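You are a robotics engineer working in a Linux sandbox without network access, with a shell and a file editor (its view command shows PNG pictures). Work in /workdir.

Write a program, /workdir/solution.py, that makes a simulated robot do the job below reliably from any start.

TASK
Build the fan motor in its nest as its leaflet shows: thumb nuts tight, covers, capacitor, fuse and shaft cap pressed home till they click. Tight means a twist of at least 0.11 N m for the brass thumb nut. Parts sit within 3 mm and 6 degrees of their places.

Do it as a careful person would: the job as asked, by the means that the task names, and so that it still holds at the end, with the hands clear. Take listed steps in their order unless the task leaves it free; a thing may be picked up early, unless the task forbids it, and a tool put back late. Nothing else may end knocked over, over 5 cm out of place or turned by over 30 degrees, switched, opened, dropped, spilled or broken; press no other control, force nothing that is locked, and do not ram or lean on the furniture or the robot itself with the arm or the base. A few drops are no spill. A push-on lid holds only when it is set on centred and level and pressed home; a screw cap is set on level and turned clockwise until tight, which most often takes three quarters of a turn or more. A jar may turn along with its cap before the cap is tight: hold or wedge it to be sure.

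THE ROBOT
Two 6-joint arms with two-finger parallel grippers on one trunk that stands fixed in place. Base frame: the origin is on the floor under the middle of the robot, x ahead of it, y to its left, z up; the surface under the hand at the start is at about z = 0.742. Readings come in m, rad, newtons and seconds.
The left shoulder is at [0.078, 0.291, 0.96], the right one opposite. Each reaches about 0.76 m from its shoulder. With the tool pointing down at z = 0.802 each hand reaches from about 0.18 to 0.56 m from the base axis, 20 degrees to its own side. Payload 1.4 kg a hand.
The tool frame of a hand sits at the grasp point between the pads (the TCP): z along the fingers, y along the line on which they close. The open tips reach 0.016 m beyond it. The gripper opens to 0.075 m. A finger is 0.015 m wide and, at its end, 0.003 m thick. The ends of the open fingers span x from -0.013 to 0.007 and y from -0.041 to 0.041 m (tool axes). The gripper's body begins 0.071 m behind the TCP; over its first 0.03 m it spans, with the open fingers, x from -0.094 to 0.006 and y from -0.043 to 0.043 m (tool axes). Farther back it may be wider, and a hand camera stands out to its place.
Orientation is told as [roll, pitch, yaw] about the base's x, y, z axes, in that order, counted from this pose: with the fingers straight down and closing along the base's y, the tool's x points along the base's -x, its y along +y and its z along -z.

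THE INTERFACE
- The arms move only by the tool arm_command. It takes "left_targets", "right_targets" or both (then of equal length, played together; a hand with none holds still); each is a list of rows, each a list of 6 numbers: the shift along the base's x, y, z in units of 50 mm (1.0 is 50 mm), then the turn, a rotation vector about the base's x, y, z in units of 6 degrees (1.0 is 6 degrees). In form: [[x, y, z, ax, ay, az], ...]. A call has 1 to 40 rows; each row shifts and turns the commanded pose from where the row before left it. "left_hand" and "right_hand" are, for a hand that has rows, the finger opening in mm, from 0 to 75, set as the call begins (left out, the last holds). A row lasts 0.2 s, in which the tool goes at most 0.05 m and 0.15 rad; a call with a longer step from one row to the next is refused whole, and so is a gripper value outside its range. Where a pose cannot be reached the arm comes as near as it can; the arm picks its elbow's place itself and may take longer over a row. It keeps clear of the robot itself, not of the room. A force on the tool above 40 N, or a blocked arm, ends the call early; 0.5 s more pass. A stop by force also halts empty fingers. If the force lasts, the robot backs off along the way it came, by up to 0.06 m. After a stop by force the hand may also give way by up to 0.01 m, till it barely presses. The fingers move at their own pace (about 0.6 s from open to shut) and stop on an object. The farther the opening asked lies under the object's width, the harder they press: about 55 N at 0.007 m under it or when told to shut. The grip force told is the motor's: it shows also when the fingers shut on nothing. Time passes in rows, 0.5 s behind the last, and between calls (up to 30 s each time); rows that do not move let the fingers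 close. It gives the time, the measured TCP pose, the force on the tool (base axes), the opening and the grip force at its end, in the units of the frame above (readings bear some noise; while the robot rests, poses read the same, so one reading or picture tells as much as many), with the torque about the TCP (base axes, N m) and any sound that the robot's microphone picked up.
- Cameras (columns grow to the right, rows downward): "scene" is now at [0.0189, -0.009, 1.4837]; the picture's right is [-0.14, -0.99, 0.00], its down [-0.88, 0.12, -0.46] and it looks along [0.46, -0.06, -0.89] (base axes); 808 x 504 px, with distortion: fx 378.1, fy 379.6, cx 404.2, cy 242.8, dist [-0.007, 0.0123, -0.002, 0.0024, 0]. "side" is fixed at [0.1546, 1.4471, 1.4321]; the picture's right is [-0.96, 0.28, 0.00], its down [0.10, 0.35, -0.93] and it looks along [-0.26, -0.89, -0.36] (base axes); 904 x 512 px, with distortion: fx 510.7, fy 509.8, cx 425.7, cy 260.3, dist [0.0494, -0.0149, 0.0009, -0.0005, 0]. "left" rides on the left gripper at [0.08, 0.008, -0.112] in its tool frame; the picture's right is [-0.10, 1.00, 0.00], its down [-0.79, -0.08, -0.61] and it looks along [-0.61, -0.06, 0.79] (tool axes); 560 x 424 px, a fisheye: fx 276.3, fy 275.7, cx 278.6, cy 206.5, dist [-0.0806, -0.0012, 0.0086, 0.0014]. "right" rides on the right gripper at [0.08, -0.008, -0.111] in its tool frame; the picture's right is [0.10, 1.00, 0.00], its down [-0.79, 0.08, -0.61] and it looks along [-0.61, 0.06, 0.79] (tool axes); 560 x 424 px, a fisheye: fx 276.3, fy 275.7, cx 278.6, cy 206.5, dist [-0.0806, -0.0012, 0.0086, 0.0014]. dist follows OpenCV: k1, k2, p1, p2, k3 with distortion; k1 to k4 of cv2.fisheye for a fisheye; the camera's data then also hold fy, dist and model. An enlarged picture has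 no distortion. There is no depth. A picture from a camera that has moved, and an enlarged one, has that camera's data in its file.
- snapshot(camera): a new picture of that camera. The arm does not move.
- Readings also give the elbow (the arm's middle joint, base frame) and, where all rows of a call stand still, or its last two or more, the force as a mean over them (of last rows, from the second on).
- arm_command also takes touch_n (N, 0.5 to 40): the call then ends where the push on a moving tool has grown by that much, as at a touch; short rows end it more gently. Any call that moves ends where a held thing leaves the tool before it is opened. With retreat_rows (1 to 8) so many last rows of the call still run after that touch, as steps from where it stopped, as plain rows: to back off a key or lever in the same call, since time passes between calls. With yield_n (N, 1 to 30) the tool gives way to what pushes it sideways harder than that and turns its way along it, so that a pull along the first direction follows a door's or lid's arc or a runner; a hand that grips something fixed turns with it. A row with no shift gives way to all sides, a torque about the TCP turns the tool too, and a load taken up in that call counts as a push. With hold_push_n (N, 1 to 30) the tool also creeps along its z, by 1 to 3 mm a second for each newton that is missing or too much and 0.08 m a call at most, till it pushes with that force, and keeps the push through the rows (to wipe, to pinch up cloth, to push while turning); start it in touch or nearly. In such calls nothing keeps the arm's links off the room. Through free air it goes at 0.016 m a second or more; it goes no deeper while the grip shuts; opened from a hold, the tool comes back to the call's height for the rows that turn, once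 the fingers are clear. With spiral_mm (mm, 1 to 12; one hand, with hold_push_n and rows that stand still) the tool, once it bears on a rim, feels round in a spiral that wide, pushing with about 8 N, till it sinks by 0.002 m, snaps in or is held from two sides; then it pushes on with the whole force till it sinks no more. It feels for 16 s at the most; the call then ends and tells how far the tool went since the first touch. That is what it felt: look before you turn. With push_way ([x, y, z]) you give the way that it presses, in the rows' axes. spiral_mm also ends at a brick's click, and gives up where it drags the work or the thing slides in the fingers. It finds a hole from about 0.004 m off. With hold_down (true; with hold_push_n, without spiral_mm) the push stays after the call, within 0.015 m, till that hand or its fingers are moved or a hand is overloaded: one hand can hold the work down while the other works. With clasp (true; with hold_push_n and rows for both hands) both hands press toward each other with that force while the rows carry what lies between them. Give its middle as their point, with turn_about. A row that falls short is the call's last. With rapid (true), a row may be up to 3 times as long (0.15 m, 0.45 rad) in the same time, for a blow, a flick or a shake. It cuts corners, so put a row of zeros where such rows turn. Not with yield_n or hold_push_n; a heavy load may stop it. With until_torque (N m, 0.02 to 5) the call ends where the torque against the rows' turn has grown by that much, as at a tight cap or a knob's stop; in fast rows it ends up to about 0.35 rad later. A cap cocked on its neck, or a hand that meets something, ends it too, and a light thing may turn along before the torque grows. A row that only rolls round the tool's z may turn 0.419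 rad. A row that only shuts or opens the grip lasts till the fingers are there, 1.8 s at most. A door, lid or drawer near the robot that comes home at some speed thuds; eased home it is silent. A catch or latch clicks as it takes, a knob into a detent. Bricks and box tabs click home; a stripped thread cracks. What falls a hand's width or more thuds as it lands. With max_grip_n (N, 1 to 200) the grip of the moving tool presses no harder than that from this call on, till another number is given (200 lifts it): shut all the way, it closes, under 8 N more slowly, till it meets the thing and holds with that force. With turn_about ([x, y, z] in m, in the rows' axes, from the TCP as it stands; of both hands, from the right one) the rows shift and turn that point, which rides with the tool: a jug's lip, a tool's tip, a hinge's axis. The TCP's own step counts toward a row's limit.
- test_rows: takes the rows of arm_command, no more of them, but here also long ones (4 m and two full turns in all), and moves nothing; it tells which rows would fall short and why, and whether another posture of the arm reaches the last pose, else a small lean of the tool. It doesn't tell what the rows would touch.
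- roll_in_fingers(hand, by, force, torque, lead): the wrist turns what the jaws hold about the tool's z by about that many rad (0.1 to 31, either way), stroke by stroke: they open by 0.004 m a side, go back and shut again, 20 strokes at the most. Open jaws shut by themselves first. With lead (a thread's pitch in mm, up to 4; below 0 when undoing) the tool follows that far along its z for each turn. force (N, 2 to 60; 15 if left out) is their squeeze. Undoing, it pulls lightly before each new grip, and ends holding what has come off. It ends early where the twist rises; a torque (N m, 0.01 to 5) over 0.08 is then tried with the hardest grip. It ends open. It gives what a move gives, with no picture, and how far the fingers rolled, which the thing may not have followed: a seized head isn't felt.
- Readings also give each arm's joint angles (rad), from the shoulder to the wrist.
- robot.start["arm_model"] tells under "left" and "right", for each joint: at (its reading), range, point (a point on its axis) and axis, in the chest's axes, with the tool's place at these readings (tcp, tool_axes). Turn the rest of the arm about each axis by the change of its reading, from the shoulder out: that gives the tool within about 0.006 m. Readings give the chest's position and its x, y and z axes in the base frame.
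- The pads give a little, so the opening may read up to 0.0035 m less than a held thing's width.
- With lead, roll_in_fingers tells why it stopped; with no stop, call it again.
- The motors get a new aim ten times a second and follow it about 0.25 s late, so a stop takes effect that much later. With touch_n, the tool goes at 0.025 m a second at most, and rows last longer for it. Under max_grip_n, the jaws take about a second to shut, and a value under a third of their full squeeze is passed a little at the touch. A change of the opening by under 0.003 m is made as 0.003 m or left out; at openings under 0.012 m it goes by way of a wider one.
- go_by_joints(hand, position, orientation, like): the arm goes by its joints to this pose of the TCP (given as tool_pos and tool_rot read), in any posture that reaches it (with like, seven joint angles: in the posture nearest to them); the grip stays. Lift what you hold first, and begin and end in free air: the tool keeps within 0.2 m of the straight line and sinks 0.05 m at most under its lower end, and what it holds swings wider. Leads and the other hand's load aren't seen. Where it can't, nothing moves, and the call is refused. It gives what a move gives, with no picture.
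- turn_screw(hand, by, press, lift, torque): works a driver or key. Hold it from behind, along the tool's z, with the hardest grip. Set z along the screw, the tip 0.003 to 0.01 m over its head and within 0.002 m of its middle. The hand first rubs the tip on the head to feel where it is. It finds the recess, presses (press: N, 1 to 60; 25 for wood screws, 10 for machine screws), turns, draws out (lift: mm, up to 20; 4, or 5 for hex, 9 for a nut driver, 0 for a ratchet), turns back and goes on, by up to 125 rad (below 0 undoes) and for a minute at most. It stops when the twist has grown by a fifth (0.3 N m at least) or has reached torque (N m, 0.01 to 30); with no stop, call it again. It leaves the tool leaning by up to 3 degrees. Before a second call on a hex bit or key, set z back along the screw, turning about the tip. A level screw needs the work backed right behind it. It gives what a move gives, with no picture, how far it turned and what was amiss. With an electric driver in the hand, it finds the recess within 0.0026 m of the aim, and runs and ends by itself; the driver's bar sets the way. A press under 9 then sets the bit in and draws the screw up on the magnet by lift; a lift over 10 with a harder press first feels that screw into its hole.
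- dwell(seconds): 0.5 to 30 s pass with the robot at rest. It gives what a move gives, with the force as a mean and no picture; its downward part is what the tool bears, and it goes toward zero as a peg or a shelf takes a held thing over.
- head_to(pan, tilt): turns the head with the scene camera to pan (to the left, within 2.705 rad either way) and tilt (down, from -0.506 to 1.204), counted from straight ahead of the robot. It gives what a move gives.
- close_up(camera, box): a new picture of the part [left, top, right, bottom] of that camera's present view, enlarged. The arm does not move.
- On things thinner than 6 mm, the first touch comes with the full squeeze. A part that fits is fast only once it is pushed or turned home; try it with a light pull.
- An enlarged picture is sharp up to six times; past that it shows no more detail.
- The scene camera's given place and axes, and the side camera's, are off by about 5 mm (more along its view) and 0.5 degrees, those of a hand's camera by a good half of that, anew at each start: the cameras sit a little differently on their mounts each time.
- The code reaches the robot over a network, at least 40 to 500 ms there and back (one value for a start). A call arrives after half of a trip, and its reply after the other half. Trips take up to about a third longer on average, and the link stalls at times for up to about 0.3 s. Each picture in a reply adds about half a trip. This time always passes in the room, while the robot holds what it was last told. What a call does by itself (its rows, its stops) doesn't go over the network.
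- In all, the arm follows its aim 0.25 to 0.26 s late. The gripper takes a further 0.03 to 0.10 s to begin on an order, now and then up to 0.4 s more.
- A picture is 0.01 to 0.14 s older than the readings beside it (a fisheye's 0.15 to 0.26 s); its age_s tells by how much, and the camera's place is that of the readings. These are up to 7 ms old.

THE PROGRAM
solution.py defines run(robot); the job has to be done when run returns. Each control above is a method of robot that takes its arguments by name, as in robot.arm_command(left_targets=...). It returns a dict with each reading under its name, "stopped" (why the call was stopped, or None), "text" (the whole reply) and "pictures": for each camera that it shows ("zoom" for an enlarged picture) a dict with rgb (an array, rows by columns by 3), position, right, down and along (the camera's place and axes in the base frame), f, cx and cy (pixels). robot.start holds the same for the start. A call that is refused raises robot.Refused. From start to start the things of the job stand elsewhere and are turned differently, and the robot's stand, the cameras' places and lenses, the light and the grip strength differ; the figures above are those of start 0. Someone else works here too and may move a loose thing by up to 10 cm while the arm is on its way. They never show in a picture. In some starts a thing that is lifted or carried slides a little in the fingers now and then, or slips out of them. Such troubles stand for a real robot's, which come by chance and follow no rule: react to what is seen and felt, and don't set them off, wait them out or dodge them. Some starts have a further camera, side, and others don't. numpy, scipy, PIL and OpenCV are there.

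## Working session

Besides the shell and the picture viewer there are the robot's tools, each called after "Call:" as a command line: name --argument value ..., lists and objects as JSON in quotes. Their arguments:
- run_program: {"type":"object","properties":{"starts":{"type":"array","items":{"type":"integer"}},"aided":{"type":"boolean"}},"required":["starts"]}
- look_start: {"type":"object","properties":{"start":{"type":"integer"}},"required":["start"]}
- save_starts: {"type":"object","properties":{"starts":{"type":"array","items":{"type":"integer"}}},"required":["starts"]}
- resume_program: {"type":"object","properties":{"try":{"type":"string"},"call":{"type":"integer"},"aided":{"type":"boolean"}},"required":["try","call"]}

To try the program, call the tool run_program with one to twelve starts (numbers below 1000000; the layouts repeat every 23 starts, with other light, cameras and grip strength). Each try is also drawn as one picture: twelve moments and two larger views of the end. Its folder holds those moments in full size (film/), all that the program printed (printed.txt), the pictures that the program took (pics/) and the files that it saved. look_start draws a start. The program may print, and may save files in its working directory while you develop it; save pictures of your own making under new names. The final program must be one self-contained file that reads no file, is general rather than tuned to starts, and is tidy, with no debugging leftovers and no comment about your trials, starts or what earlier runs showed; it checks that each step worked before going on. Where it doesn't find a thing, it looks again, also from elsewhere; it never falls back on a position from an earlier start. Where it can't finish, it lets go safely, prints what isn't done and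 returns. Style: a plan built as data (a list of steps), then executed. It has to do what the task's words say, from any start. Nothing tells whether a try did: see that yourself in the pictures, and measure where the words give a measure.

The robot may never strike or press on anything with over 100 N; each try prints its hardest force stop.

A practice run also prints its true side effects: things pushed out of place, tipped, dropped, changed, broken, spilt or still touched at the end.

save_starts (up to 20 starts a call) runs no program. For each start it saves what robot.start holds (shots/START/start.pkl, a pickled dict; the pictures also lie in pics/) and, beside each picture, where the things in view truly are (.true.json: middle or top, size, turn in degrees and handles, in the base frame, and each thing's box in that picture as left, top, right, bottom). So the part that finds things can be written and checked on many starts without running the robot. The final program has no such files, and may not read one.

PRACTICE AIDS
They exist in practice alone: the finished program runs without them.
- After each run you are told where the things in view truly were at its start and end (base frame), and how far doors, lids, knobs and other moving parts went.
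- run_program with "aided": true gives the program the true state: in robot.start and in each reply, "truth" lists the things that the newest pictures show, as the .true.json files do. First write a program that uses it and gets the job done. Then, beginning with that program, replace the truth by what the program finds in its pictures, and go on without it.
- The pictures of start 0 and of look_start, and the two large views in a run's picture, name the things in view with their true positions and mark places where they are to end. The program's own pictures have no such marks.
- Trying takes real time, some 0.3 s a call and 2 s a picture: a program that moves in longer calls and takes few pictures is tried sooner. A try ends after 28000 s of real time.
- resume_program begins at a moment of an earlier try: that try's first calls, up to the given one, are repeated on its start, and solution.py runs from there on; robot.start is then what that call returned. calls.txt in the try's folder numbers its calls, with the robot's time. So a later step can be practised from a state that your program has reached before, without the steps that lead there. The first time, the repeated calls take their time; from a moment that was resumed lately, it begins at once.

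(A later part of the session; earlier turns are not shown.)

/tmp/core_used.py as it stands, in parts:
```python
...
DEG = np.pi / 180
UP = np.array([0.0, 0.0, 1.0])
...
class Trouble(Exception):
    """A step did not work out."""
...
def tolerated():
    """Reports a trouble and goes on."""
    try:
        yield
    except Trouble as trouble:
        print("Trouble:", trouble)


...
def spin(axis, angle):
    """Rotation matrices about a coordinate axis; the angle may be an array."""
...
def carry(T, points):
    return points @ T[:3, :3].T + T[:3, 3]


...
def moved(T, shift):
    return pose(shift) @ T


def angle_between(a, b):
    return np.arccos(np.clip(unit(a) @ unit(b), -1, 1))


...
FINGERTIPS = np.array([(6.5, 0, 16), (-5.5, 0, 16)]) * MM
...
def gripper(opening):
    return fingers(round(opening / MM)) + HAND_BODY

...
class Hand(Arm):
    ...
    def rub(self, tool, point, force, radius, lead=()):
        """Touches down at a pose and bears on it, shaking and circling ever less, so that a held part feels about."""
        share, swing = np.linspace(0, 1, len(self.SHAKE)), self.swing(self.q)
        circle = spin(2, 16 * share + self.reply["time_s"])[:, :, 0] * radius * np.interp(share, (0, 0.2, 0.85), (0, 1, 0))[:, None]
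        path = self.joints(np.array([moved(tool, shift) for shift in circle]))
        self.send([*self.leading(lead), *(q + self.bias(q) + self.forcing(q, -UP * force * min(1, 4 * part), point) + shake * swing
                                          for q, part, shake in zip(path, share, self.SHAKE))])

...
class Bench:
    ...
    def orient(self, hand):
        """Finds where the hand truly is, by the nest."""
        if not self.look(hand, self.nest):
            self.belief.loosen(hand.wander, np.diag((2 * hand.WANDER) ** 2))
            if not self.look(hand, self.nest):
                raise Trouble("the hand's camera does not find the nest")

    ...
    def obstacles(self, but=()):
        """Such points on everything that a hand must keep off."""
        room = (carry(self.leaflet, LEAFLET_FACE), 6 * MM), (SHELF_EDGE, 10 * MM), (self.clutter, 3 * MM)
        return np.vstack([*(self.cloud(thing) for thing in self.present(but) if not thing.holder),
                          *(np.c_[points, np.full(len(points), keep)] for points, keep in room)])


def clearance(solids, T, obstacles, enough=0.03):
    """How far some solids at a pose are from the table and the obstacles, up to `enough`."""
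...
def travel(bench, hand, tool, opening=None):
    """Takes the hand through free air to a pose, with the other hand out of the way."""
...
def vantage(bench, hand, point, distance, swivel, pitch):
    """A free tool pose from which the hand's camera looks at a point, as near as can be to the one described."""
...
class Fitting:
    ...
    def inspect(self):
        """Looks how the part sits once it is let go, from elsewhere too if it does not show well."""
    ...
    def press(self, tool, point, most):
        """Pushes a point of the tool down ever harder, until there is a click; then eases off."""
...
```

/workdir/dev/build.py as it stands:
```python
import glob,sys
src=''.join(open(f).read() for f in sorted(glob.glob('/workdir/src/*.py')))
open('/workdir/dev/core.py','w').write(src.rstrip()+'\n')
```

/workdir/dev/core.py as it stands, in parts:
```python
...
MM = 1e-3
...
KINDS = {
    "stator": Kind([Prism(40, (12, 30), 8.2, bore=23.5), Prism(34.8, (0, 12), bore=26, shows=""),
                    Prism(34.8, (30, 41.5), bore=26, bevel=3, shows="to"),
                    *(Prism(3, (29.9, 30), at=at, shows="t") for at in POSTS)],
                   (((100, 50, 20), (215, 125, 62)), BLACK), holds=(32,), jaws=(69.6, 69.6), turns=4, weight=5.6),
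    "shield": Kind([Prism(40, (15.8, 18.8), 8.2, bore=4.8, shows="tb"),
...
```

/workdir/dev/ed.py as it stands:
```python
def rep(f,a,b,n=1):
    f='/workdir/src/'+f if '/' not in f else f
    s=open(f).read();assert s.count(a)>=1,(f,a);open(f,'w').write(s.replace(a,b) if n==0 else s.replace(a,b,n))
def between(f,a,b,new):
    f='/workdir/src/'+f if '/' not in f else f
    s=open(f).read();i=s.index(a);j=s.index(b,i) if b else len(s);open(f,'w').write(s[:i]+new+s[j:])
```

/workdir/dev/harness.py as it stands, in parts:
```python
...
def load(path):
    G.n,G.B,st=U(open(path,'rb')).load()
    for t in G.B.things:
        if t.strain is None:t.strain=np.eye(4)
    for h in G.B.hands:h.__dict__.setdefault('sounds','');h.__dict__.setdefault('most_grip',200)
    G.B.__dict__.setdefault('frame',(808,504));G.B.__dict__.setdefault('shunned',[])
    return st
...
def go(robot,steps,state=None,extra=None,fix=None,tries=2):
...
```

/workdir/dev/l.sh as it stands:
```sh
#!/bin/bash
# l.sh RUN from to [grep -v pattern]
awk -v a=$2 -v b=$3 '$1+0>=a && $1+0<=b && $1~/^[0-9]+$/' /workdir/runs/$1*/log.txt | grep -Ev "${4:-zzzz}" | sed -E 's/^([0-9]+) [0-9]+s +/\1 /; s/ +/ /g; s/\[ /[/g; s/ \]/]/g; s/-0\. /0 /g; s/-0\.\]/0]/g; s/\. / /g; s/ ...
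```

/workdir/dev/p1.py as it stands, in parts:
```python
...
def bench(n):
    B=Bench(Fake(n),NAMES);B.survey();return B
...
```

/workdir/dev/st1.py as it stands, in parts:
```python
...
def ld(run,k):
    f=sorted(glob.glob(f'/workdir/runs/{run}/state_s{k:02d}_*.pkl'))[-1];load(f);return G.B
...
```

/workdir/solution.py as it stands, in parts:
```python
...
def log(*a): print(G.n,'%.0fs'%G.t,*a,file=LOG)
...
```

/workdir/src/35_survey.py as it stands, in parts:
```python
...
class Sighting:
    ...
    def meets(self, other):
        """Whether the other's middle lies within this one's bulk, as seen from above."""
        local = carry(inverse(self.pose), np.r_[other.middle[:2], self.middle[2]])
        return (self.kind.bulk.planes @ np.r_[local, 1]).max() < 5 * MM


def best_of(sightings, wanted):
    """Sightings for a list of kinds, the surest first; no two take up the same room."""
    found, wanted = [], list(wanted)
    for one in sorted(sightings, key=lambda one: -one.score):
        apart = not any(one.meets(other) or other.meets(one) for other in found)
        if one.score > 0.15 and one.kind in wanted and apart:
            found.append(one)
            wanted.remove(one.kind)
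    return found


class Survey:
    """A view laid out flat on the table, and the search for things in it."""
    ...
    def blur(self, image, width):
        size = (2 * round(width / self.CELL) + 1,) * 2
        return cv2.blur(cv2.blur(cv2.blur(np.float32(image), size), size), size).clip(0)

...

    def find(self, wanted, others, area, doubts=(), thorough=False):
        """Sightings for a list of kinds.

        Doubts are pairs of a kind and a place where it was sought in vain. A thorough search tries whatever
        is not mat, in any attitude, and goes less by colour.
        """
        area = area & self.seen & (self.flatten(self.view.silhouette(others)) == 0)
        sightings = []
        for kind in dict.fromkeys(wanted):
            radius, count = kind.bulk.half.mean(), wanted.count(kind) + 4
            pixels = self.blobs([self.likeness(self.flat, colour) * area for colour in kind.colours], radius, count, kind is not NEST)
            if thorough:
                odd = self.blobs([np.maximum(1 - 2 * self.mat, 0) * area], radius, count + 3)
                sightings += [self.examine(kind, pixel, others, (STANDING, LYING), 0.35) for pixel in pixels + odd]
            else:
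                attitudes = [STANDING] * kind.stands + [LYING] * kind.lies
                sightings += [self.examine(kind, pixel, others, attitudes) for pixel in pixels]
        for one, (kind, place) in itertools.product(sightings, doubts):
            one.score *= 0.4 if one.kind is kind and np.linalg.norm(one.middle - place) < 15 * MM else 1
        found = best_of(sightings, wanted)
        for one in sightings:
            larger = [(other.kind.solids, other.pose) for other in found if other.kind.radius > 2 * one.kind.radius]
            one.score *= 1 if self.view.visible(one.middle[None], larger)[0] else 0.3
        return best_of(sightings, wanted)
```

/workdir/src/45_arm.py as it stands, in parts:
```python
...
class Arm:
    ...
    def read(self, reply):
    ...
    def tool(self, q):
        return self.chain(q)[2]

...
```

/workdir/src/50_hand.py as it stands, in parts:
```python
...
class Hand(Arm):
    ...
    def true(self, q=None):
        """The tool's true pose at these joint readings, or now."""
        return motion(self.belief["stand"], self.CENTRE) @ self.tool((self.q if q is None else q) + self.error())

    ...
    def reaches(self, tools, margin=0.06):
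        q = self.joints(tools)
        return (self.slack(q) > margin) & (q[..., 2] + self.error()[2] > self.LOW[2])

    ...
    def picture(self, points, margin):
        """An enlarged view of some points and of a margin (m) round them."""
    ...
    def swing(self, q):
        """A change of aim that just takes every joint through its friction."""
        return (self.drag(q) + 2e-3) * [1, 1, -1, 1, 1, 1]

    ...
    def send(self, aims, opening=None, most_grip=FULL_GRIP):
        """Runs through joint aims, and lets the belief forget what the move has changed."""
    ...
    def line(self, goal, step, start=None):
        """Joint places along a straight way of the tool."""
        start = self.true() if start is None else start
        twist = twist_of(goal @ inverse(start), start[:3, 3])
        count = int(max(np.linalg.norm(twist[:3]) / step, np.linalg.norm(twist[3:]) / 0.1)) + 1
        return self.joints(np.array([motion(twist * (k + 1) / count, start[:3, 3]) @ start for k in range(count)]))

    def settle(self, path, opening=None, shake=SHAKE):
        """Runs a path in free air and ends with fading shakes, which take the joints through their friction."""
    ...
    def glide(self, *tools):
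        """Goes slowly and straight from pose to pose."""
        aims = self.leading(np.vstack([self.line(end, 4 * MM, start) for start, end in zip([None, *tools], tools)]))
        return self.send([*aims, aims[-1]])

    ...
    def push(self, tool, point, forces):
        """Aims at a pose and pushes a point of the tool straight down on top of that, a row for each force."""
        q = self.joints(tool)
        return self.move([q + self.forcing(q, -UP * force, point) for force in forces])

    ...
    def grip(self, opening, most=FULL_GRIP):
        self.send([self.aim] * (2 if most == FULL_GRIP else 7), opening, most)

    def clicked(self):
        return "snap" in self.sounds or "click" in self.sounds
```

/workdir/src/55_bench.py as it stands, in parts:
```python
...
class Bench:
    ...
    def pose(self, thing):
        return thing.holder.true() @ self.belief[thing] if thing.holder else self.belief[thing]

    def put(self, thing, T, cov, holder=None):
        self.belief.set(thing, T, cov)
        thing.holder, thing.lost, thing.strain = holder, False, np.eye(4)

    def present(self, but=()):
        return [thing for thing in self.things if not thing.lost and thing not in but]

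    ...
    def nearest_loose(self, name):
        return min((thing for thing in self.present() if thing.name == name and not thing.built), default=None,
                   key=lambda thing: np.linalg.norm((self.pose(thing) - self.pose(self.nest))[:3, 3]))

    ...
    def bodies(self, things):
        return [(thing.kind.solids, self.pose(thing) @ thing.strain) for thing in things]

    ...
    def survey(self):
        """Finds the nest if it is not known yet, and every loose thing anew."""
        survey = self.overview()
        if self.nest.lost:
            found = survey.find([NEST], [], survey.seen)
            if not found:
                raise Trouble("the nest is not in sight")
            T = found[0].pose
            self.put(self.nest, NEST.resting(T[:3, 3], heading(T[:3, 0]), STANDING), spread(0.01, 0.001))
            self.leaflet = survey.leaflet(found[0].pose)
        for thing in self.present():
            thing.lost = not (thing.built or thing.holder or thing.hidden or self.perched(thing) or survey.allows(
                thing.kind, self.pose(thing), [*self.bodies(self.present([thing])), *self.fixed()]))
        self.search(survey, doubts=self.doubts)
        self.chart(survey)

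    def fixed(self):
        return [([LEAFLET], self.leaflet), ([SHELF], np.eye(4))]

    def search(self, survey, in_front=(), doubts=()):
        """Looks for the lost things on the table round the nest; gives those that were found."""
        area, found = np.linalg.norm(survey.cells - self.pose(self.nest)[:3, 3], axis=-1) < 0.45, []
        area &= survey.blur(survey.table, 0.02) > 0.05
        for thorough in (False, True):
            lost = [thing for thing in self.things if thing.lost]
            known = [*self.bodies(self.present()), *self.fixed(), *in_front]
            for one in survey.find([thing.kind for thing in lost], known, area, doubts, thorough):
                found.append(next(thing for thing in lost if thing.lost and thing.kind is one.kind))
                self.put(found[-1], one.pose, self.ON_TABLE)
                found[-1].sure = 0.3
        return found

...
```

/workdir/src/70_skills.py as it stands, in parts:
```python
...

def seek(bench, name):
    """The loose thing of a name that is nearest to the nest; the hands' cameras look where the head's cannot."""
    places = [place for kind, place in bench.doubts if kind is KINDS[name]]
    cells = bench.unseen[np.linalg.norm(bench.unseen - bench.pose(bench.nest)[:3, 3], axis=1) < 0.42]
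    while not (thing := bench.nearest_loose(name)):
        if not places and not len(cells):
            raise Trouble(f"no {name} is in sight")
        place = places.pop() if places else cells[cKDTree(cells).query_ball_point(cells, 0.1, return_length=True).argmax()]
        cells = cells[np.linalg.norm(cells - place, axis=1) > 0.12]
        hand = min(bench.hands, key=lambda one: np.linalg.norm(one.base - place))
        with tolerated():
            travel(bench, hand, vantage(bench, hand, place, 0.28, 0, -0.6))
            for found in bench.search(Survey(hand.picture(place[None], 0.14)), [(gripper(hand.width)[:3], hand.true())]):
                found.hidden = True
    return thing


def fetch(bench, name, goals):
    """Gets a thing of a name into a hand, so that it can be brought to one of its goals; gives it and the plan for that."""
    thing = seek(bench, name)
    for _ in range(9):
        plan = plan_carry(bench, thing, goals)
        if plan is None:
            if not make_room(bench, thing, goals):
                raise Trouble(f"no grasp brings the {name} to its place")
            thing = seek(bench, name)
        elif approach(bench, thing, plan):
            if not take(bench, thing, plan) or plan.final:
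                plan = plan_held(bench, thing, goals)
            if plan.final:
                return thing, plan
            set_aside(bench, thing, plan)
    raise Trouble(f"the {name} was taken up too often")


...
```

View /workdir/pics/a.png

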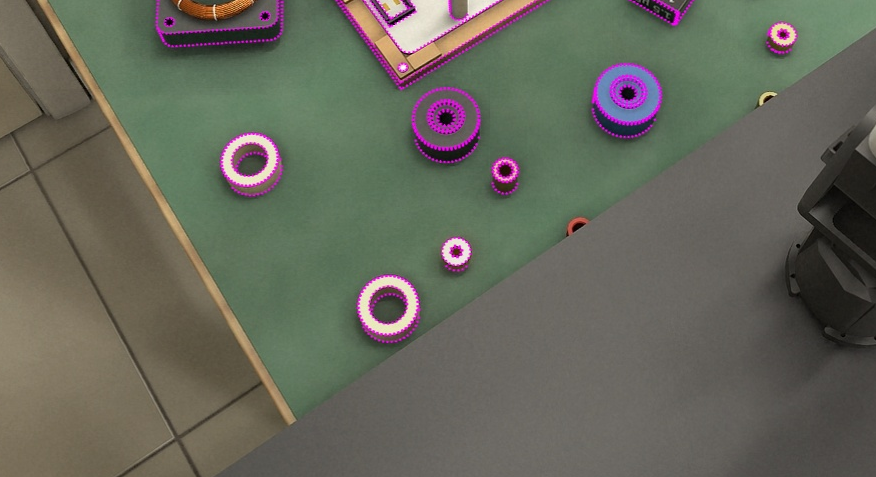

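```bash
cd /workdir; cat > /tmp/e1.py <<'E'
import sys;sys.path.insert(0,'/workdir/dev')
from ed import *
rep('src/35_survey.py','''    def find(self, wanted, others, area, doubts=(), thorough=False):
        """Sightings for a list of kinds.
''','''    def find(self, wanted, others, area, known=(), doubts=(), thorough=False):
        """Sightings for a list of kinds, apart from some known ones.
''')
rep('src/35_survey.py','''        for one, (kind, place) in itertools.product(sightings, doubts):''','''        sightings = [one for one in sightings if one.apart(known)]
        for one, (kind, place) in itertools.product(sightings, doubts):''')
rep('src/35_survey.py','''        apart = not any(one.meets(other) or other.meets(one) for other in found)
        if one.score > 0.15 and one.kind in wanted and apart:''','''        if one.score > 0.15 and one.kind in wanted and one.apart(found):''')
rep('src/35_survey.py','''.max() < 5 * MM

''','''.max() < 5 * MM

    def apart(self, others):
        return not any(self.meets(other) or other.meets(self) for other in others)

''')
between('src/55_bench.py','''    def search(self''','''                found.append(next(''','''    def search(self, survey, thorough, in_front=(), doubts=()):
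        """Looks for the lost things on the table round the nest; gives those that were found."""
        area, found = np.linalg.norm(survey.cells - self.pose(self.nest)[:3, 3], axis=-1) < 0.45, []
        area &= survey.blur(survey.table, 0.02) > 0.05
        lost = [thing for thing in self.things if thing.lost]
        others = [*self.bodies(self.present()), *self.fixed(), *in_front]
        known = [Sighting(thing.kind, self.pose(thing), 1) for thing in self.present() if not thing.holder]
        for one in survey.find([thing.kind for thing in lost], others, area, known, doubts, thorough):
''')
rep('src/55_bench.py','''                found.append(next(thing for thing in lost if thing.lost and thing.kind is one.kind))
                self.put(found[-1], one.pose, self.ON_TABLE)
                found[-1].sure = 0.3
''','''            found.append(next(thing for thing in lost if thing.lost and thing.kind is one.kind))
            self.put(found[-1], one.pose, self.ON_TABLE)
            found[-1].sure = 0.3
''')
rep('src/55_bench.py','''        self.search(survey, doubts=self.doubts)
''','''        for thorough in (False, True):
            self.search(survey, thorough, doubts=self.doubts)
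''')
between('src/70_skills.py','def seek(','def fetch(','''def hiding_places(bench, kind):
    """Yields places where a thing was sought in vain, and then others that cover what the head camera cannot see."""
    places = [place for sought, place in bench.doubts if sought is kind][-2:]
    cells = bench.unseen[np.linalg.norm(bench.unseen - bench.pose(bench.nest)[:3, 3], axis=1) < 0.42]
    while places or len(cells):
        place = places.pop() if places else cells[cKDTree(cells).query_ball_point(cells, 0.1, return_length=True).argmax()]
        cells = cells[np.linalg.norm(cells - place, axis=1) > 0.12]
        yield place


def seek(bench, name):
    """The loose thing of a name that is nearest to the nest; the hands' cameras look where the head's cannot."""
    for thorough, pitch in ((False, -0.6), (True, 0)):
        for place in hiding_places(bench, KINDS[name]):
            if bench.nearest_loose(name):
                break
            hand = min(bench.hands, key=lambda one: np.linalg.norm(one.base - place))
            with tolerated():
                travel(bench, hand, vantage(bench, hand, place, 0.28, 0, pitch))
                for found in bench.search(Survey(hand.picture(place[None], 0.14)), thorough, [(gripper(hand.width)[:3], hand.true())]):
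                    found.hidden = True
    if not (thing := bench.nearest_loose(name)):
        raise Trouble(f"no {name} is in sight")
    return thing


''')
E
python /tmp/e1.py; python dev/build.py; bash dev/l.sh 038_start120 329 340 | cut -c1-120; ls runs/038_start120/pics | awk -F_ '$1>=329 && $1<=340' | tr '\n' ' '; sed -n '329,338p' runs/038_start120/calls.txt | tr '\n' ';'
```

```text
329 see rotor ok sup 0.87 n197 d [-1.4 -0.2 2] [0 0.1 0] at [0.2 -1 15.8] tilt [0 0] yaw 105.0
329 ==== STEP 17 set the spacer in
330 r travel.settle 25 tcp [578.6 -291.9 819.7] F [-0.3 0.5 0.1] w14.5 g0 
332 r travel.settle 31 tcp [310.4 -311.8 874.5] F [0.1 -0.2 -0.2] w14.5 g0 
334 r travel.settle 28 tcp [499.9 -450.9 843.9] F [-0.5 0.5 -0.1] w14.5 g0 
336 r travel.settle 23 tcp [356.7 -485.4 872.2] F [0.6 -0.4 -0.2] w14.5 g0 
337 PLAN spacer right pitch 16>16 final True cost 3.7 open 30 goal at [0 0 70] tilt [0 0] yaw -0.0
338 r travel.settle 24 tcp [314.6 -430 795.8] F [-0.7 0.8 0.9] w30.4 g0 
339 see spacer NO sup 0.38 n215 d [-1.8 0.2 8.1] [-1.3 -1.1 -0.8] at [146.8 -64.3 -0.1] tilt [0.2 -0.4] yaw 89.9
339 see spacer NO sup 0.41 n217 d [-2 0.3 8.3] [-1.4 -1 -2.3] at [146.8 -64.3 -0.1] tilt [0.2 -0.4] yaw 89.9
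339 PRINT Trouble: the spacer is not where it was
340 r clear_hands.park 13 tcp [114 -526.8 994] F [-0.5 0.5 -0.9] w30.4 g0 
330_zoom.json 330_zoom.png 332_zoom.json 332_zoom.png 333_zoom.json 333_zoom.png 329 696.3 s close_up;330 702.1 s arm_command;331 702.2 s close_up;332 709.8 s arm_command;333 710.0 s close_up;334 718.7 s arm_command;335 718.7 s close_up;336 726.7 s arm_command;337 726.8 s close_up;338 733.9 s arm_command;
```

```bash
cd /workdir; ls runs/038_start120/pics | wc -l; ls runs/038_start120/pics | sed -n '1,6p' | tr '\n' ' '; python - <<'E'
import sys,json;sys.path.insert(0,'/workdir/dev')
from st1 import *
B=ld('038_start120',17)
print([(t.name,(B.pose(t)[:2,3]*1e3).round().tolist()) for t in B.things if not t.lost and not t.built],B.pose(B.nest)[:2,3])
P=list(hiding_places(B,KINDS['spacer']));print(len(P),[(p[:2]*1e3).round().tolist() for p in P])
print([(t['name'],t['centre']) for t in json.load(open('/workdir/shots/5/pics/000_scene.true.json'))['things'] if 'spacer' in t['name'] or 'bush' in t['name']])
for p in P:
    h=min(B.hands,key=lambda o:np.linalg.norm(o.base-p))
    for pitch in(-.6,0):
        try:
            T=vantage(B,h,p,.28,0,pitch);e=(T@B.belief[h.mount])[:3,3];print('eye',(e*1e3).round().tolist(),end=' ')
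        except Trouble as t:print(t,end=' ')
    print()
E
```

```text
290
000_left.json 000_left.png 000_right.json 000_right.png 000_scene.json 000_scene.png [('shield', [374.0, -508.0]), ('nut', [268.0, -447.0]), ('nut', [333.0, -438.0]), ('nut', [223.0, -429.0]), ('nut', [222.0, -163.0]), ('felt ring', [217.0, -111.0]), ('blue cover', [244.0, -313.0]), ('shaft cap', [518.0, -337.0]), ('stand', [479.0, -468.0])] [ 0.4 -0.3]
16 [[690.0, -280.0], [410.0, -300.0], [590.0, -470.0], [400.0, -500.0], [450.0, -120.0], [270.0, -380.0], [240.0, -180.0], [690.0, -160.0], [390.0, -650.0], [520.0, -370.0], [690.0, -400.0], [190.0, -520.0], [560.0, -660.0], [320.0, -90.0], [800.0, -230.0], [270.0, -670.0]]
[('bronze bush', [0.244, -0.211, 0.752]), ('red spacer', [0.472, -0.291, 0.748]), ('bronze bush', [0.185, -0.378, 0.752]), ('red spacer', [0.188, -0.228, 0.748])]
eye [463.0, -306.0, 904.0] eye [463.0, -306.0, 904.0] 
eye [222.0, -321.0, 988.0] eye [222.0, -321.0, 988.0] 
eye [403.0, -430.0, 946.0] eye [403.0, -430.0, 946.0] 
eye [307.0, -467.0, 1004.0] eye [244.0, -430.0, 964.0] 
eye [347.0, -188.0, 993.0] eye [304.0, -208.0, 964.0] 
eye [250.0, -392.0, 1021.0] eye [198.0, -373.0, 1013.0] 
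eye [238.0, -204.0, 1021.0] eye [238.0, -204.0, 1021.0] 
eye [457.0, -231.0, 881.0] eye [457.0, -231.0, 881.0] 
eye [276.0, -556.0, 980.0] eye [260.0, -540.0, 964.0] 
eye [375.0, -396.0, 980.0] eye [352.0, -397.0, 964.0] 
eye [447.0, -381.0, 881.0] eye [447.0, -381.0, 881.0] 
eye [152.0, -493.0, 1018.0] eye [152.0, -493.0, 1018.0] 
eye [359.0, -541.0, 946.0] eye [359.0, -541.0, 946.0] 
eye [257.0, -165.0, 1004.0] eye [200.0, -211.0, 964.0] 
eye [483.0, -285.0, 925.0] eye [483.0, -285.0, 925.0] 
eye [193.0, -573.0, 993.0] eye [170.0, -532.0, 964.0] 
```

```bash
cd /workdir; tail -n 3 runs/038_start131/log.txt | cut -c1-140; n=$(grep "no click" runs/038_start133/log.txt | cut -d' ' -f1); m=$(grep "STEP 4" runs/038_start133/log.txt | cut -d' ' -f1); echo $m $n; bash dev/l.sh 038_start133 $((m-16)) $n | grep -v "nudge\|see nest\|grip\|settle\|let_go" | cut -c1-135 | head -42
```

```text
1033 2660s   r let_go.grip 2 tcp [ 708.2 -113.9  784.4] F [-1.3 -0.4 -0.6] w65.7 g0 
1034 2663s   r rise.glide 10 tcp [ 708.  -114.   818.7] F [-0.5  0.4 -0.4] w65.7 g0 
1035 2669s   r clear_hands.park 29 tcp [ 131.9 -510.2  998. ] F [ 0.4 -0.9  0.6] w65.7 g0 
93 147
77 l enter.glide 4 at [-65.7 0 15.1] tilt [0.1 -0.3] yaw -0.1 F [-0.5 0.3 2.1] w21.1 g57 
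78 l enter.rub 15 at [-66.6 -0.8 13.8] tilt [0.3 0] yaw -0.2 F [0.1 -0.2 -1] w21.1 g57 
80 see fuse ok sup 0.67 n140 d [0 -0.1 0] [0.1 -0.1 0.1] at [-66.3 -0.2 14.4] tilt [0.3 -0.2] yaw -0.1
81 l press.push 3 at [-66 -0.4 12.7] tilt [0.3 -0.1] yaw -0.2 F [0.8 -1.4 1] w21.1 g57 
82 l press.push 3 at [-68.4 -1.2 10.6] tilt [0.6 0.1] yaw 0.2 F [-0.7 -0.9 5.8] w21.1 g57 
83 l press.push 3 at [-67.8 -2.3 9.3] tilt [0.7 0.2] yaw -0.0 F [2.2 -1 9.8] w21.1 g57 
84 l press.push 3 at [-67.7 -3.3 7.6] tilt [0.9 0.4] yaw -0.1 F [1.2 -2 12.4] w21.1 g57 
85 l press.push 3 at [-69.4 -3.2 6] tilt [0.9 0.6] yaw -0.0 F [1.9 -1.6 15.8] w21.1 g57 
86 l press.push 3 at [-69.4 -6 3.6] tilt [1.2 1.1] yaw -0.2 F [2.2 -3.6 17.9] w21.1 g57 
87 l press.push 4 at [-65.1 0 13.8] tilt [0 -0.1] yaw -0.1 F [0.4 0.1 2] w21.1 g57 
90 l rise.glide 8 tcp [488 140 806.7] F [0.9 0.3 -0.4] w28.1 g0 
93 see fuse ok sup 0.76 n183 d [0.2 1.1 1.8] [-0.6 -0.1 -0.7] at [-66.3 0.2 14.3] tilt [-0.5 -0.1] yaw -0.7
93 ==== STEP 4 press the fuse home
97 l thumb.rub 18 tcp [487.6 133 797.5] F [-0.7 0.3 -0.1] w0.0 g44 
98 l press.push 3 tcp [486.8 134.1 796.5] F [-1.4 -0.4 3.2] w0.0 g44 
99 l press.push 3 tcp [486.8 135.4 795.2] F [1 0.4 6.2] w0.0 g44 
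100 l press.push 3 tcp [485.6 136.4 793.3] F [0.9 -0.2 9.4] w0.0 g44 
101 l press.push 3 tcp [485.8 138.7 791.2] F [1.3 -0.9 12.9] w0.0 g44 
102 l press.push 3 tcp [485.6 138.6 790.1] F [3.1 -0.5 17.1] w0.0 g43 
103 l press.push 3 tcp [483.4 139.6 787.4] F [2.5 -0.5 18.5] w0.0 g44 
104 l press.push 3 tcp [482.5 138.8 785.9] F [3 -1.2 23.6] w0.0 g44 
105 l press.push 4 tcp [488.8 132.5 797.9] F [-0.6 0.6 2.2] w0.0 g43 
107 l thumb.glide 6 tcp [489 132.6 817.5] F [-0.3 -0.2 0.5] w28.1 g0 
110 see fuse ok sup 0.78 n202 d [0.5 1.2 1.9] [-0.4 0.6 -0.5] at [-66.4 0.2 14.2] tilt [-0.3 0.6] yaw -0.6
114 l thumb.rub 18 tcp [487.1 134.3 797.5] F [1 0 2] w0.0 g43 
115 l press.push 3 tcp [486.5 134.2 796.5] F [1.2 0.3 4.4] w0.0 g44 
116 l press.push 3 tcp [485.9 135.7 794.9] F [2.5 0.5 7.6] w0.0 g44 
117 l press.push 3 tcp [484.6 137.7 793] F [2.4 0 11.7] w0.0 g44 
118 l press.push 3 tcp [483.7 139 790.9] F [1 0.3 13.5] w0.0 g44 
119 l press.push 3 tcp [484 140.5 789.5] F [3.1 -0.8 17.7] w0.0 g44 
120 l press.push 3 tcp [481.6 140.8 786.8] F [3.4 -0.5 20.1] w0.0 g44 
121 l press.push 3 tcp [481 140.6 785.5] F [1.9 -1.3 24.2] w0.0 g44 
122 l press.push 3 tcp [480.1 142.8 782.2] F [4.3 -1.1 26.3] w0.0 g44 
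123 l press.push 4 tcp [486.9 133.6 797.6] F [-1.1 0.1 1.9] w0.0 g44 
125 l thumb.glide 6 tcp [488.7 132.3 817.5] F [0.3 -0.6 -0.7] w28.1 g0 
128 see fuse ok sup 0.75 n171 d [0.5 1.5 2.4] [-0.3 -0.1 0.3] at [-66.5 0.4 14.5] tilt [-0.2 -0.1] yaw 0.3
132 l thumb.rub 19 tcp [486.9 133.7 797.4] F [-0.2 0.9 0.5] w0.0 g44 
133 l press.push 3 tcp [486.5 134 796.6] F [1.5 0.4 2.4] w0.0 g44 
134 l press.push 3 tcp [485.8 135.1 794.8] F [1.5 -0.3 6.6] w0.0 g44 
135 l press.push 3 tcp [484.7 137.6 792.6] F [1.5 -0.3 9.6] w0.0 g43 
136 l press.push 3 tcp [484.9 139.8 790.9] F [0.4 -0.3 13.9] w0.0 g44 
137 l press.push 3 tcp [484.4 139.5 789.5] F [1.5 -1.1 16] w0.0 g44 
```

```bash
cd /workdir; grep "heard" runs/038_start133/log.txt | head; for r in runs/03[68]_start*; do awk '/STEP 5 /{print FILENAME, h, s; exit} /heard: snap/{h=$1" F="f} /press.push/{f=$(NF-2)} /see fuse ok/{s=$0; sub(/.* at /,"",s)}' $r/log.txt; done | sed 's/runs\///;s/\/log.txt//' | cut -c1-90; bash dev/l.sh 038_start133 137 147 | grep "push\|see fuse" | tail -5 | cut -c1-130
```

```text
147 338s PRINT The fuse is seen to be down, but no click was heard.
197 454s TEXT heard: snap
314 683s TEXT heard: snap
1089 2944s TEXT heard: snap
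1136 3057s TEXT heard: snap
036_start69 101 F=14.4] [-66.4   0.   13.2] tilt [-0.4  0.2] yaw 178.7
036_start70 122 F=11.4] [-66.2   0.2  14. ] tilt [ 0.8 -0.6] yaw -180.0
036_start71 78 F=] [-66.1   0.1  13.2] tilt [ 1.  -0.2] yaw -0.3
036_start72 83 F=5.3] [-66.1   0.1  13.1] tilt [ 1.4 -0. ] yaw -1.0
036_start73 82 F=] [-66.3  -0.1  13.7] tilt [ 1.  -0.2] yaw -180.0
036_start75 95 F=12.2] [-66.3   0.2  13.1] tilt [-0.5 -0.1] yaw 0.4
036_start78 96 F=8.1] [-66.4   0.3  13.3] tilt [-0.6 -0.1] yaw -0.2
036_start82 88 F=15.5] [-66.1  -0.1  13.1] tilt [-0.7  0.4] yaw -0.3
038_start120 91 F=14.6] [-66.3  -0.1  13.7] tilt [ 1.1 -0.2] yaw 179.9
038_start122 74 F=7.7] [-66.2   0.2  13.2] tilt [0.8 0.2] yaw 1.7
038_start123 203 F=13.2] [-66.5   0.2  13.2] tilt [-0.2  0.3] yaw -0.3
038_start125 86 F=15.4] [-66.   -0.1  13.1] tilt [ 1.3 -0.1] yaw -1.0
038_start126 67 F=10.5] [-66.4   0.1  13.2] tilt [-0.5  0.1] yaw 180.0
038_start127 87 F=12.7] [-66.5   0.2  13.2] tilt [-0.4 -0. ] yaw 0.5
038_start129 87 F=12.1] [-66.1   0.1  13. ] tilt [-0.8  0.1] yaw -0.6
038_start130 84 F=11.4] [-66.4   0.1  13.2] tilt [-0.3 -0.1] yaw -0.1
038_start131 63 F=16.9] [-66.   -0.2  13.3] tilt [1.4 0.1] yaw 0.2
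038_start132 84 F=9.2] [-66.3   0.4  13.2] tilt [-0.6 -0.1] yaw 180.0
038_start133  [-66.1   0.2  14.2] tilt [-0.5  0.5] yaw -0.5
038_start134 83 F=15.2] [-65.8  -0.   13.2] tilt [1.  0.1] yaw 0.3
139 l press.push 3 tcp [481.9 140.8 785.3] F [2.6 -1 23.7] w0.0 g44 
140 l press.push 3 tcp [480.4 142.1 782] F [4.5 -1 27.2] w0.0 g44 
141 l press.push 3 tcp [479.7 143.6 779.1] F [4.7 -2.4 29.3] w0.0 g44 
142 l press.push 4 tcp [487.4 133.4 797.3] F [-1 1.1 1.2] w0.0 g44 
147 see fuse ok sup 0.75 n176 d [0.4 0.5 1.5] [-0.5 0.5 -0.5] at [-66.1 0.2 14.2] tilt [-0.5 0.5] yaw -0.5
```

```bash
cd /workdir; ls runs/038_start133/look_{93,110,128,146,147}.jpg 2>/dev/null; python - <<'E'
import cv2,numpy as np,re
def last(r):
    L=open(f'runs/{r}/log.txt').read().split('STEP 5 ')[0];return int(re.findall(r'^(\d+) \d+s\s+see fuse ok',L,re.M)[-1])
ims=[]
for r in('038_start133','038_start130','038_start126'):
    im=cv2.imread(f'runs/{r}/raw_{last(r)}.png')[::-1,::-1];ims.append(cv2.resize(im,(440,440),interpolation=cv2.INTER_AREA))
cv2.imwrite('pics/a.png',np.hstack(ims))
E
```

```text
runs/038_start133/look_110.jpg
runs/038_start133/look_128.jpg
runs/038_start133/look_146.jpg
runs/038_start133/look_147.jpg
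runs/038_start133/look_93.jpg
```

View /workdir/pics/a.png

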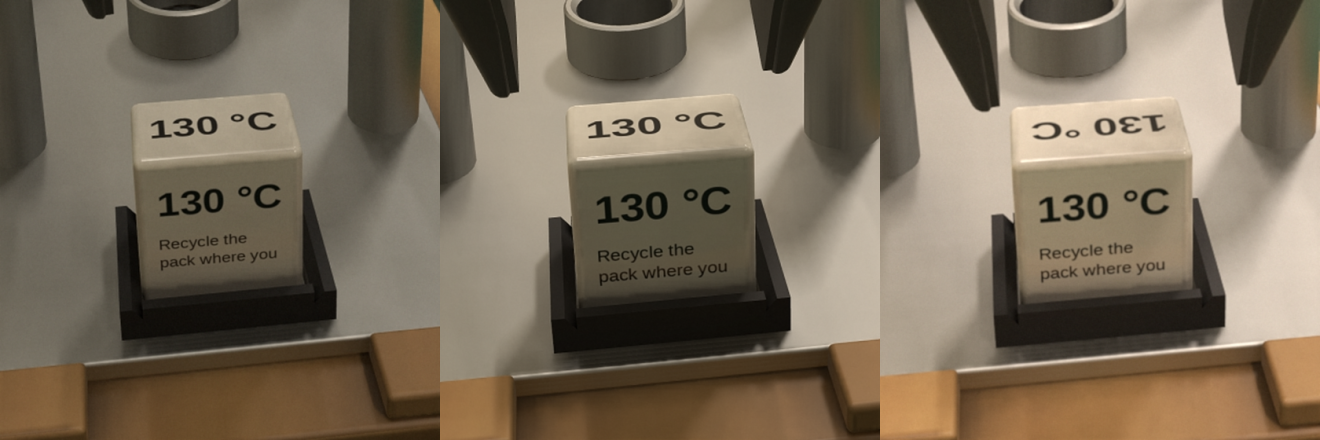

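```bash
cd /workdir; python - <<'E'
import re,glob,collections
R=collections.defaultdict(list)
for f in sorted(glob.glob('runs/03[68]_start*/log.txt')):
    step='';F=0;L=open(f).read().split('\n');pend=False
    for l in L:
        if 'STEP' in l:step=re.sub(r'.*(set|press) the (.*) (in|home)',r'\2',l)
        if 'heard: snap' in l:pend=True
        m=re.search(r'(press.push|rub) .* F \[\s*(\S+)\s+(\S+)\s+(\S+?)\s*\]',l)
        if m:
            if pend:R[step].append('%.0f/%.0f'%(F,float(m[4])));pend=False
            F=float(m[4])
for k,v in R.items():print(k,' '.join(sorted(v,key=lambda s:float(s.split('/')[0]))))
E
bash dev/l.sh 038_start133 23 77 | grep "PLAN\|PRINT\|enter\|marks\|see fuse" | cut -c1-125 | tail -14
```

```text
fuse 5/10 8/10 8/9 9/11 9/17 10/15 11/15 11/16 12/14 12/16 13/18 13/18 14/19 15/19 15/19 15/20 16/18 17/20 18/21
capacitor 10/15 12/14 12/15 12/16 13/19 14/18 14/19 15/19 15/18 15/19 15/20 15/19 16/22 18/22 19/23 19/24 19/22 20/22
black cover 8/12 8/10 10/16 10/13 11/15 11/16 11/14 11/15 12/15 13/18 15/18 16/18 17/21 18/1 18/21 19/24 19/23 19/23 19/23
blue cover 10/13 10/15 10/13 11/15 11/13 13/16 13/18 14/18 14/19 14/18 15/19 15/18 18/21
shaft cap 10/13 10/14 11/15 12/17 12/14 14/17 14/17 15/20 15/18 17/19 17/19 18/21
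53 see fuse ok sup 0.69 n213 d [0.9 -0.5 -0.1] [1.6 0.9 -0.8] at [16 -141.5 41.4] tilt [-49.9 -28.1] yaw -137.0
53 marks 6.0>6.0 
56 see fuse ok sup 0.65 n212 d [0 -0.1 -1.4] [-0.2 0.3 0.2] at [-207.9 42.3 19.2] tilt [-1.1 -1.4] yaw 0.7
60 PLAN fuse left pitch 28>28 final True cost 3.4 open 36 goal at [-66 0 13] tilt [0 0] yaw 0.0
63 see fuse ok sup 0.74 n174 d [1.9 -0.1 -4.3] [0 0.3 0.3] at [-208 41.4 0] tilt [0 0] yaw 1.2
63 marks 6.0>6.0 
65 see fuse ok sup 0.73 n174 d [0.4 -1 -1.1] [0 0.1 0] at [-207.8 41.7 0] tilt [0 0] yaw 1.2
65 marks 6.0>6.0 
70 see fuse ok sup 0.71 n217 d [-0.1 -1.6 -2] [1.6 -1 0.9] at [-207.6 39 31.4] tilt [1.6 -0.5] yaw 2.2
70 marks 6.0>6.0 
70 PLAN fuse left pitch 28>29 final True cost 0.8 open 28 goal at [-66 0 13] tilt [0 0] yaw 0.0
73 see fuse ok sup 0.74 n169 d [-0.1 -0.5 -0.4] [0.3 0 0.1] at [-65.8 -4.2 27.1] tilt [0.3 0.6] yaw -0.1
76 see fuse ok sup 0.72 n170 d [0 -0.4 -0.2] [0 0 0] at [-65.2 0.3 25.5] tilt [0 -0.1] yaw 0.2
77 l enter.glide 4 at [-65.7 0 15.1] tilt [0.1 -0.3] yaw -0.1 F [-0.5 0.3 2.1] w21.1 g57 
```

```bash
cd /workdir; cp solution.py /tmp/solution_038.py; cat dev/mk.py; ls runs/038_start133/state_s04*; cat > solution.py <<'E'
import sys;sys.path.insert(0,'/workdir/dev')
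from harness import *
def exp(B):
    t=B.placed[-1];f=t.fitting;h=f.hand
    def thumb(tag,dp,shift,most,shake):
        turn=f.plan.tool[:3,:3]@spin(1,dp*DEG)
        tip=FINGERTIPS[np.argmin(FINGERTIPS@turn[2])]
        touch=pose(carry(B.pose(t),np.r_[shift,24]*MM)-turn@tip,turn)
        log('TRY',tag,'pitch %.0f'%(angle_between(turn[:,2],-UP)/DEG),'reach',h.reaches(touch),'gap %.1f'%(clearance(gripper(0),touch,B.obstacles([t]))*1e3))
        h.settle(h.line(moved(touch,UP*.03),.01),0);B.orient(h)
        h.settle(h.line(moved(touch,UP*.008),.008));h.sounds=''
        h.rub(touch,tip,1.5,0,h.line(touch,3*MM))
        for force in np.arange(8,most+1,4):
            aim=moved(touch,UP*max(0,(carry(h.true(),tip)-carry(touch,tip))[2]))
            if h.push(aim,tip,np.linspace(force-4,force,4)[1:]) or h.clicked():break
        if shake and not h.clicked():h.rub(aim,tip,force,0) if 0 else h.send([h.aim+s*h.swing(h.q) for s in h.SHAKE])
        h.push(aim,tip,np.linspace(force,0,4));print(tag,'clicked',h.clicked(),'at',force)
        h.glide(moved(touch,UP*.03))
        return h.clicked()
    sg=1 if angle_between((f.plan.tool[:3,:3]@spin(1,.1))[:,2],-UP)<angle_between(f.plan.tool[:3,2],-UP) else -1
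    for a in(('shake',0,(0,0),28,1),('x+',0,(3.5,0),28,0),('x-',0,(-3.5,0),28,0),('y+',0,(0,5),28,0),('y-',0,(0,-5),28,0),('upright',sg*25,(0,0),44,0)):
        if thumb(*a):break
    h.grip(.028);f.inspect()
def run(robot): go(robot,[],('038_start133',93),exp)
E
python dev/build.py
```

```text
# solution.py = harness with the core embedded (reads no file)
import sys
h=open('/workdir/dev/harness.py').read().replace("sys.path.insert(0,'/workdir/dev')\n","").replace("_src=open('/workdir/dev/core.py').read()","_src="+repr(open('/workdir/dev/core.py').read()))
open('/workdir/solution.py','w').write(h+"\ndef run(robot):\n    go(robot,range(len(PLAN)),tries=%s)\n"%sys.argv[1])
runs/038_start133/state_s04_93.pkl
```

Call:
resume_program --try "038_start133" --call 93

```text
start 133: the program ran to its end; ended at 309 s after 29 calls; force stops 0; side effects: none; picture: runs/039_start133/film.png
truly, at the start (base frame, m): stator middle [0.414, 0.257, 0.763], turned 65.0 degrees; rotor middle [0.356, -0.184, 0.809], turned -9.0 degrees; front motor shield middle [0.389, -0.078, 0.756], turned -101.0 degrees; bronze bush middle [0.298, 0.255, 0.752], turned 101.0 degrees; felt ring middle [0.414, 0.03, 0.75], turned -94.0 degrees; red spacer middle [0.301, 0.099, 0.748], turned 35.0 degrees; bronze bush middle [0.508, 0.226, 0.752], turned 100.0 degrees; felt ring middle [0.582, 0.209, 0.75], turned -102.0 degrees; red spacer middle [0.345, 0.0, 0.748], turned 67.0 degrees; brass thumb nut middle [0.607, 0.091, 0.749], turned 86.0 degrees; brass thumb nut middle [0.305, 0.005, 0.749], turned 155.0 degrees; brass thumb nut middle [0.388, 0.161, 0.749], turned -72.0 degrees; brass thumb nut middle [0.332, 0.195, 0.749], turned 126.0 degrees; black bearing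 cover middle [0.399, 0.103, 0.754], turned -41.0 degrees; blue bearing cover middle [0.579, -0.042, 0.754], turned -178.0 degrees; black capacitor middle [0.283, -0.057, 0.751], turned -180.0 degrees
truly, at the end (base frame, m): stator middle [0.414, 0.257, 0.763], turned 65.0 degrees; rotor middle [0.356, -0.184, 0.809], turned -9.0 degrees; front motor shield middle [0.389, -0.078, 0.756], turned -101.0 degrees; bronze bush middle [0.298, 0.255, 0.752], turned 101.0 degrees; felt ring middle [0.414, 0.03, 0.75], turned -94.0 degrees; red spacer middle [0.301, 0.099, 0.748], turned 35.0 degrees; bronze bush middle [0.508, 0.226, 0.752], turned 100.0 degrees; felt ring middle [0.582, 0.209, 0.75], turned -102.0 degrees; red spacer middle [0.345, 0.0, 0.748], turned 67.0 degrees; brass thumb nut middle [0.607, 0.091, 0.749], turned 86.0 degrees; brass thumb nut middle [0.305, 0.005, 0.749], turned 155.0 degrees; brass thumb nut middle [0.388, 0.161, 0.749], turned -72.0 degrees; brass thumb nut middle [0.332, 0.195, 0.749], turned 126.0 degrees; black bearing cover middle [0.354, 0.138, 0.754], turned -39.0 degrees; blue bearing cover middle [0.579, -0.042, 0.754], turned -178.0 degrees; black capacitor middle [0.283, -0.057, 0.751], turned -180.0 degrees
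shake clicked False at 28
x+ clicked True at 28
done 122 calls
```

```bash
cd /workdir; cut -c1-130 runs/039_start133/log.txt | grep -v "see nest" | head -40
```

```text
93 0s TRY shake pitch 29 reach True gap 9.8
94 256s   l thumb.settle 18 tcp [487.6 134.  825.9] F [0.7 0.1 0.5] w0.0 g43 
96 260s   l thumb.settle 18 tcp [488.7 132.8 804.6] F [ 1.4 -0.1  0.7] w0.0 g44 
97 264s   l thumb.rub 18 tcp [486.3 134.  797.3] F [-0.8 -0.4  0.6] w0.0 g43 
98 266s   l thumb.push 3 tcp [485.  135.  794.7] F [ 2.7 -1.   5.5] w0.0 g44 
99 267s   l thumb.push 3 tcp [483.8 135.9 792.9] F [0.7 0.7 9.7] w0.0 g44 
100 268s   l thumb.push 3 tcp [483.7 136.6 791.2] F [ 2.4 -0.3 14.3] w0.0 g44 
101 269s   l thumb.push 3 tcp [483.1 137.3 789.9] F [ 2.9 -0.8 17.3] w0.0 g43 
102 270s   l thumb.push 3 tcp [481.6 139.5 787.2] F [ 2.2 -1.3 19.2] w0.0 g44 
103 272s   l thumb.push 3 tcp [481.8 140.3 785.8] F [ 3.8 -1.7 22.5] w0.0 g44 
104 275s   l exp.thumb 15 tcp [481.5 140.2 785.8] F [ 2.8 -1.2 23.3] w0.0 g44 
105 277s   l thumb.push 4 tcp [486.9 133.1 797.7] F [-0.3  1.4  2.7] w0.0 g44 
106 279s   l thumb.glide 9 tcp [488.2 132.5 827.4] F [-1.   0.5 -1.9] w0.0 g44 
106 279s TRY x+ pitch 29 reach True gap 9.1
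107 283s   l thumb.settle 16 tcp [487.3 129.8 827.6] F [ 0.9 -0.2 -0.3] w0.0 g44 
109 288s   l thumb.settle 18 tcp [488.6 129.2 804.7] F [ 0.5 -0.6  0.4] w0.0 g44 
110 292s   l thumb.rub 18 tcp [486.7 129.6 797.2] F [0.5 0.4 0.9] w0.0 g44 
111 293s   l thumb.push 3 tcp [485.5 130.4 794.4] F [ 2.  -0.5  8.7] w0.0 g44 
112 294s   l thumb.push 3 tcp [484.1 131.7 792.9] F [ 0.7 -0.7 10.9] w0.0 g44 
113 296s   l thumb.push 3 tcp [483.  132.7 791.3] F [ 2.2 -1.3 13.6] w0.0 g44 
114 297s   l thumb.push 3 tcp [482.2 132.7 790. ] F [ 3.5 -1.5 16.5] w0.0 g44 
115 298s   l thumb.push 3 tcp [480.9 132.9 788.1] F [ 1.1 -1.8 18.8] w0.0 g44 
116 299s   l thumb.push 3 tcp [480.  133.8 785.9] F [ 3.8 -1.4 21.5] w0.0 g44 
117 301s TEXT heard: snap
117 301s   l thumb.push 4 tcp [487.1 129.3 796.5] F [0.7 0.6 1.7] w0.0 g43 
118 303s   l thumb.glide 9 tcp [488.5 129.7 827.8] F [-0.4  0.2 -1. ] w0.0 g43 
119 304s   l exp.grip 2 tcp [488.4 128.8 829.9] F [ 0.  -0.6 -0.2] w28.1 g0 
120 308s   l inspect.settle 16 tcp [488.9 128.4 829.8] F [-1.1  0.1 -0.2] w28.1 g0 
122 308s    see fuse ok sup 0.78 n199 d [0.2 1.  0.6] [-0.2  0.7 -0.6] at [-66.4  -0.   13.1] tilt [-0.1  0.7] yaw -0.6
```

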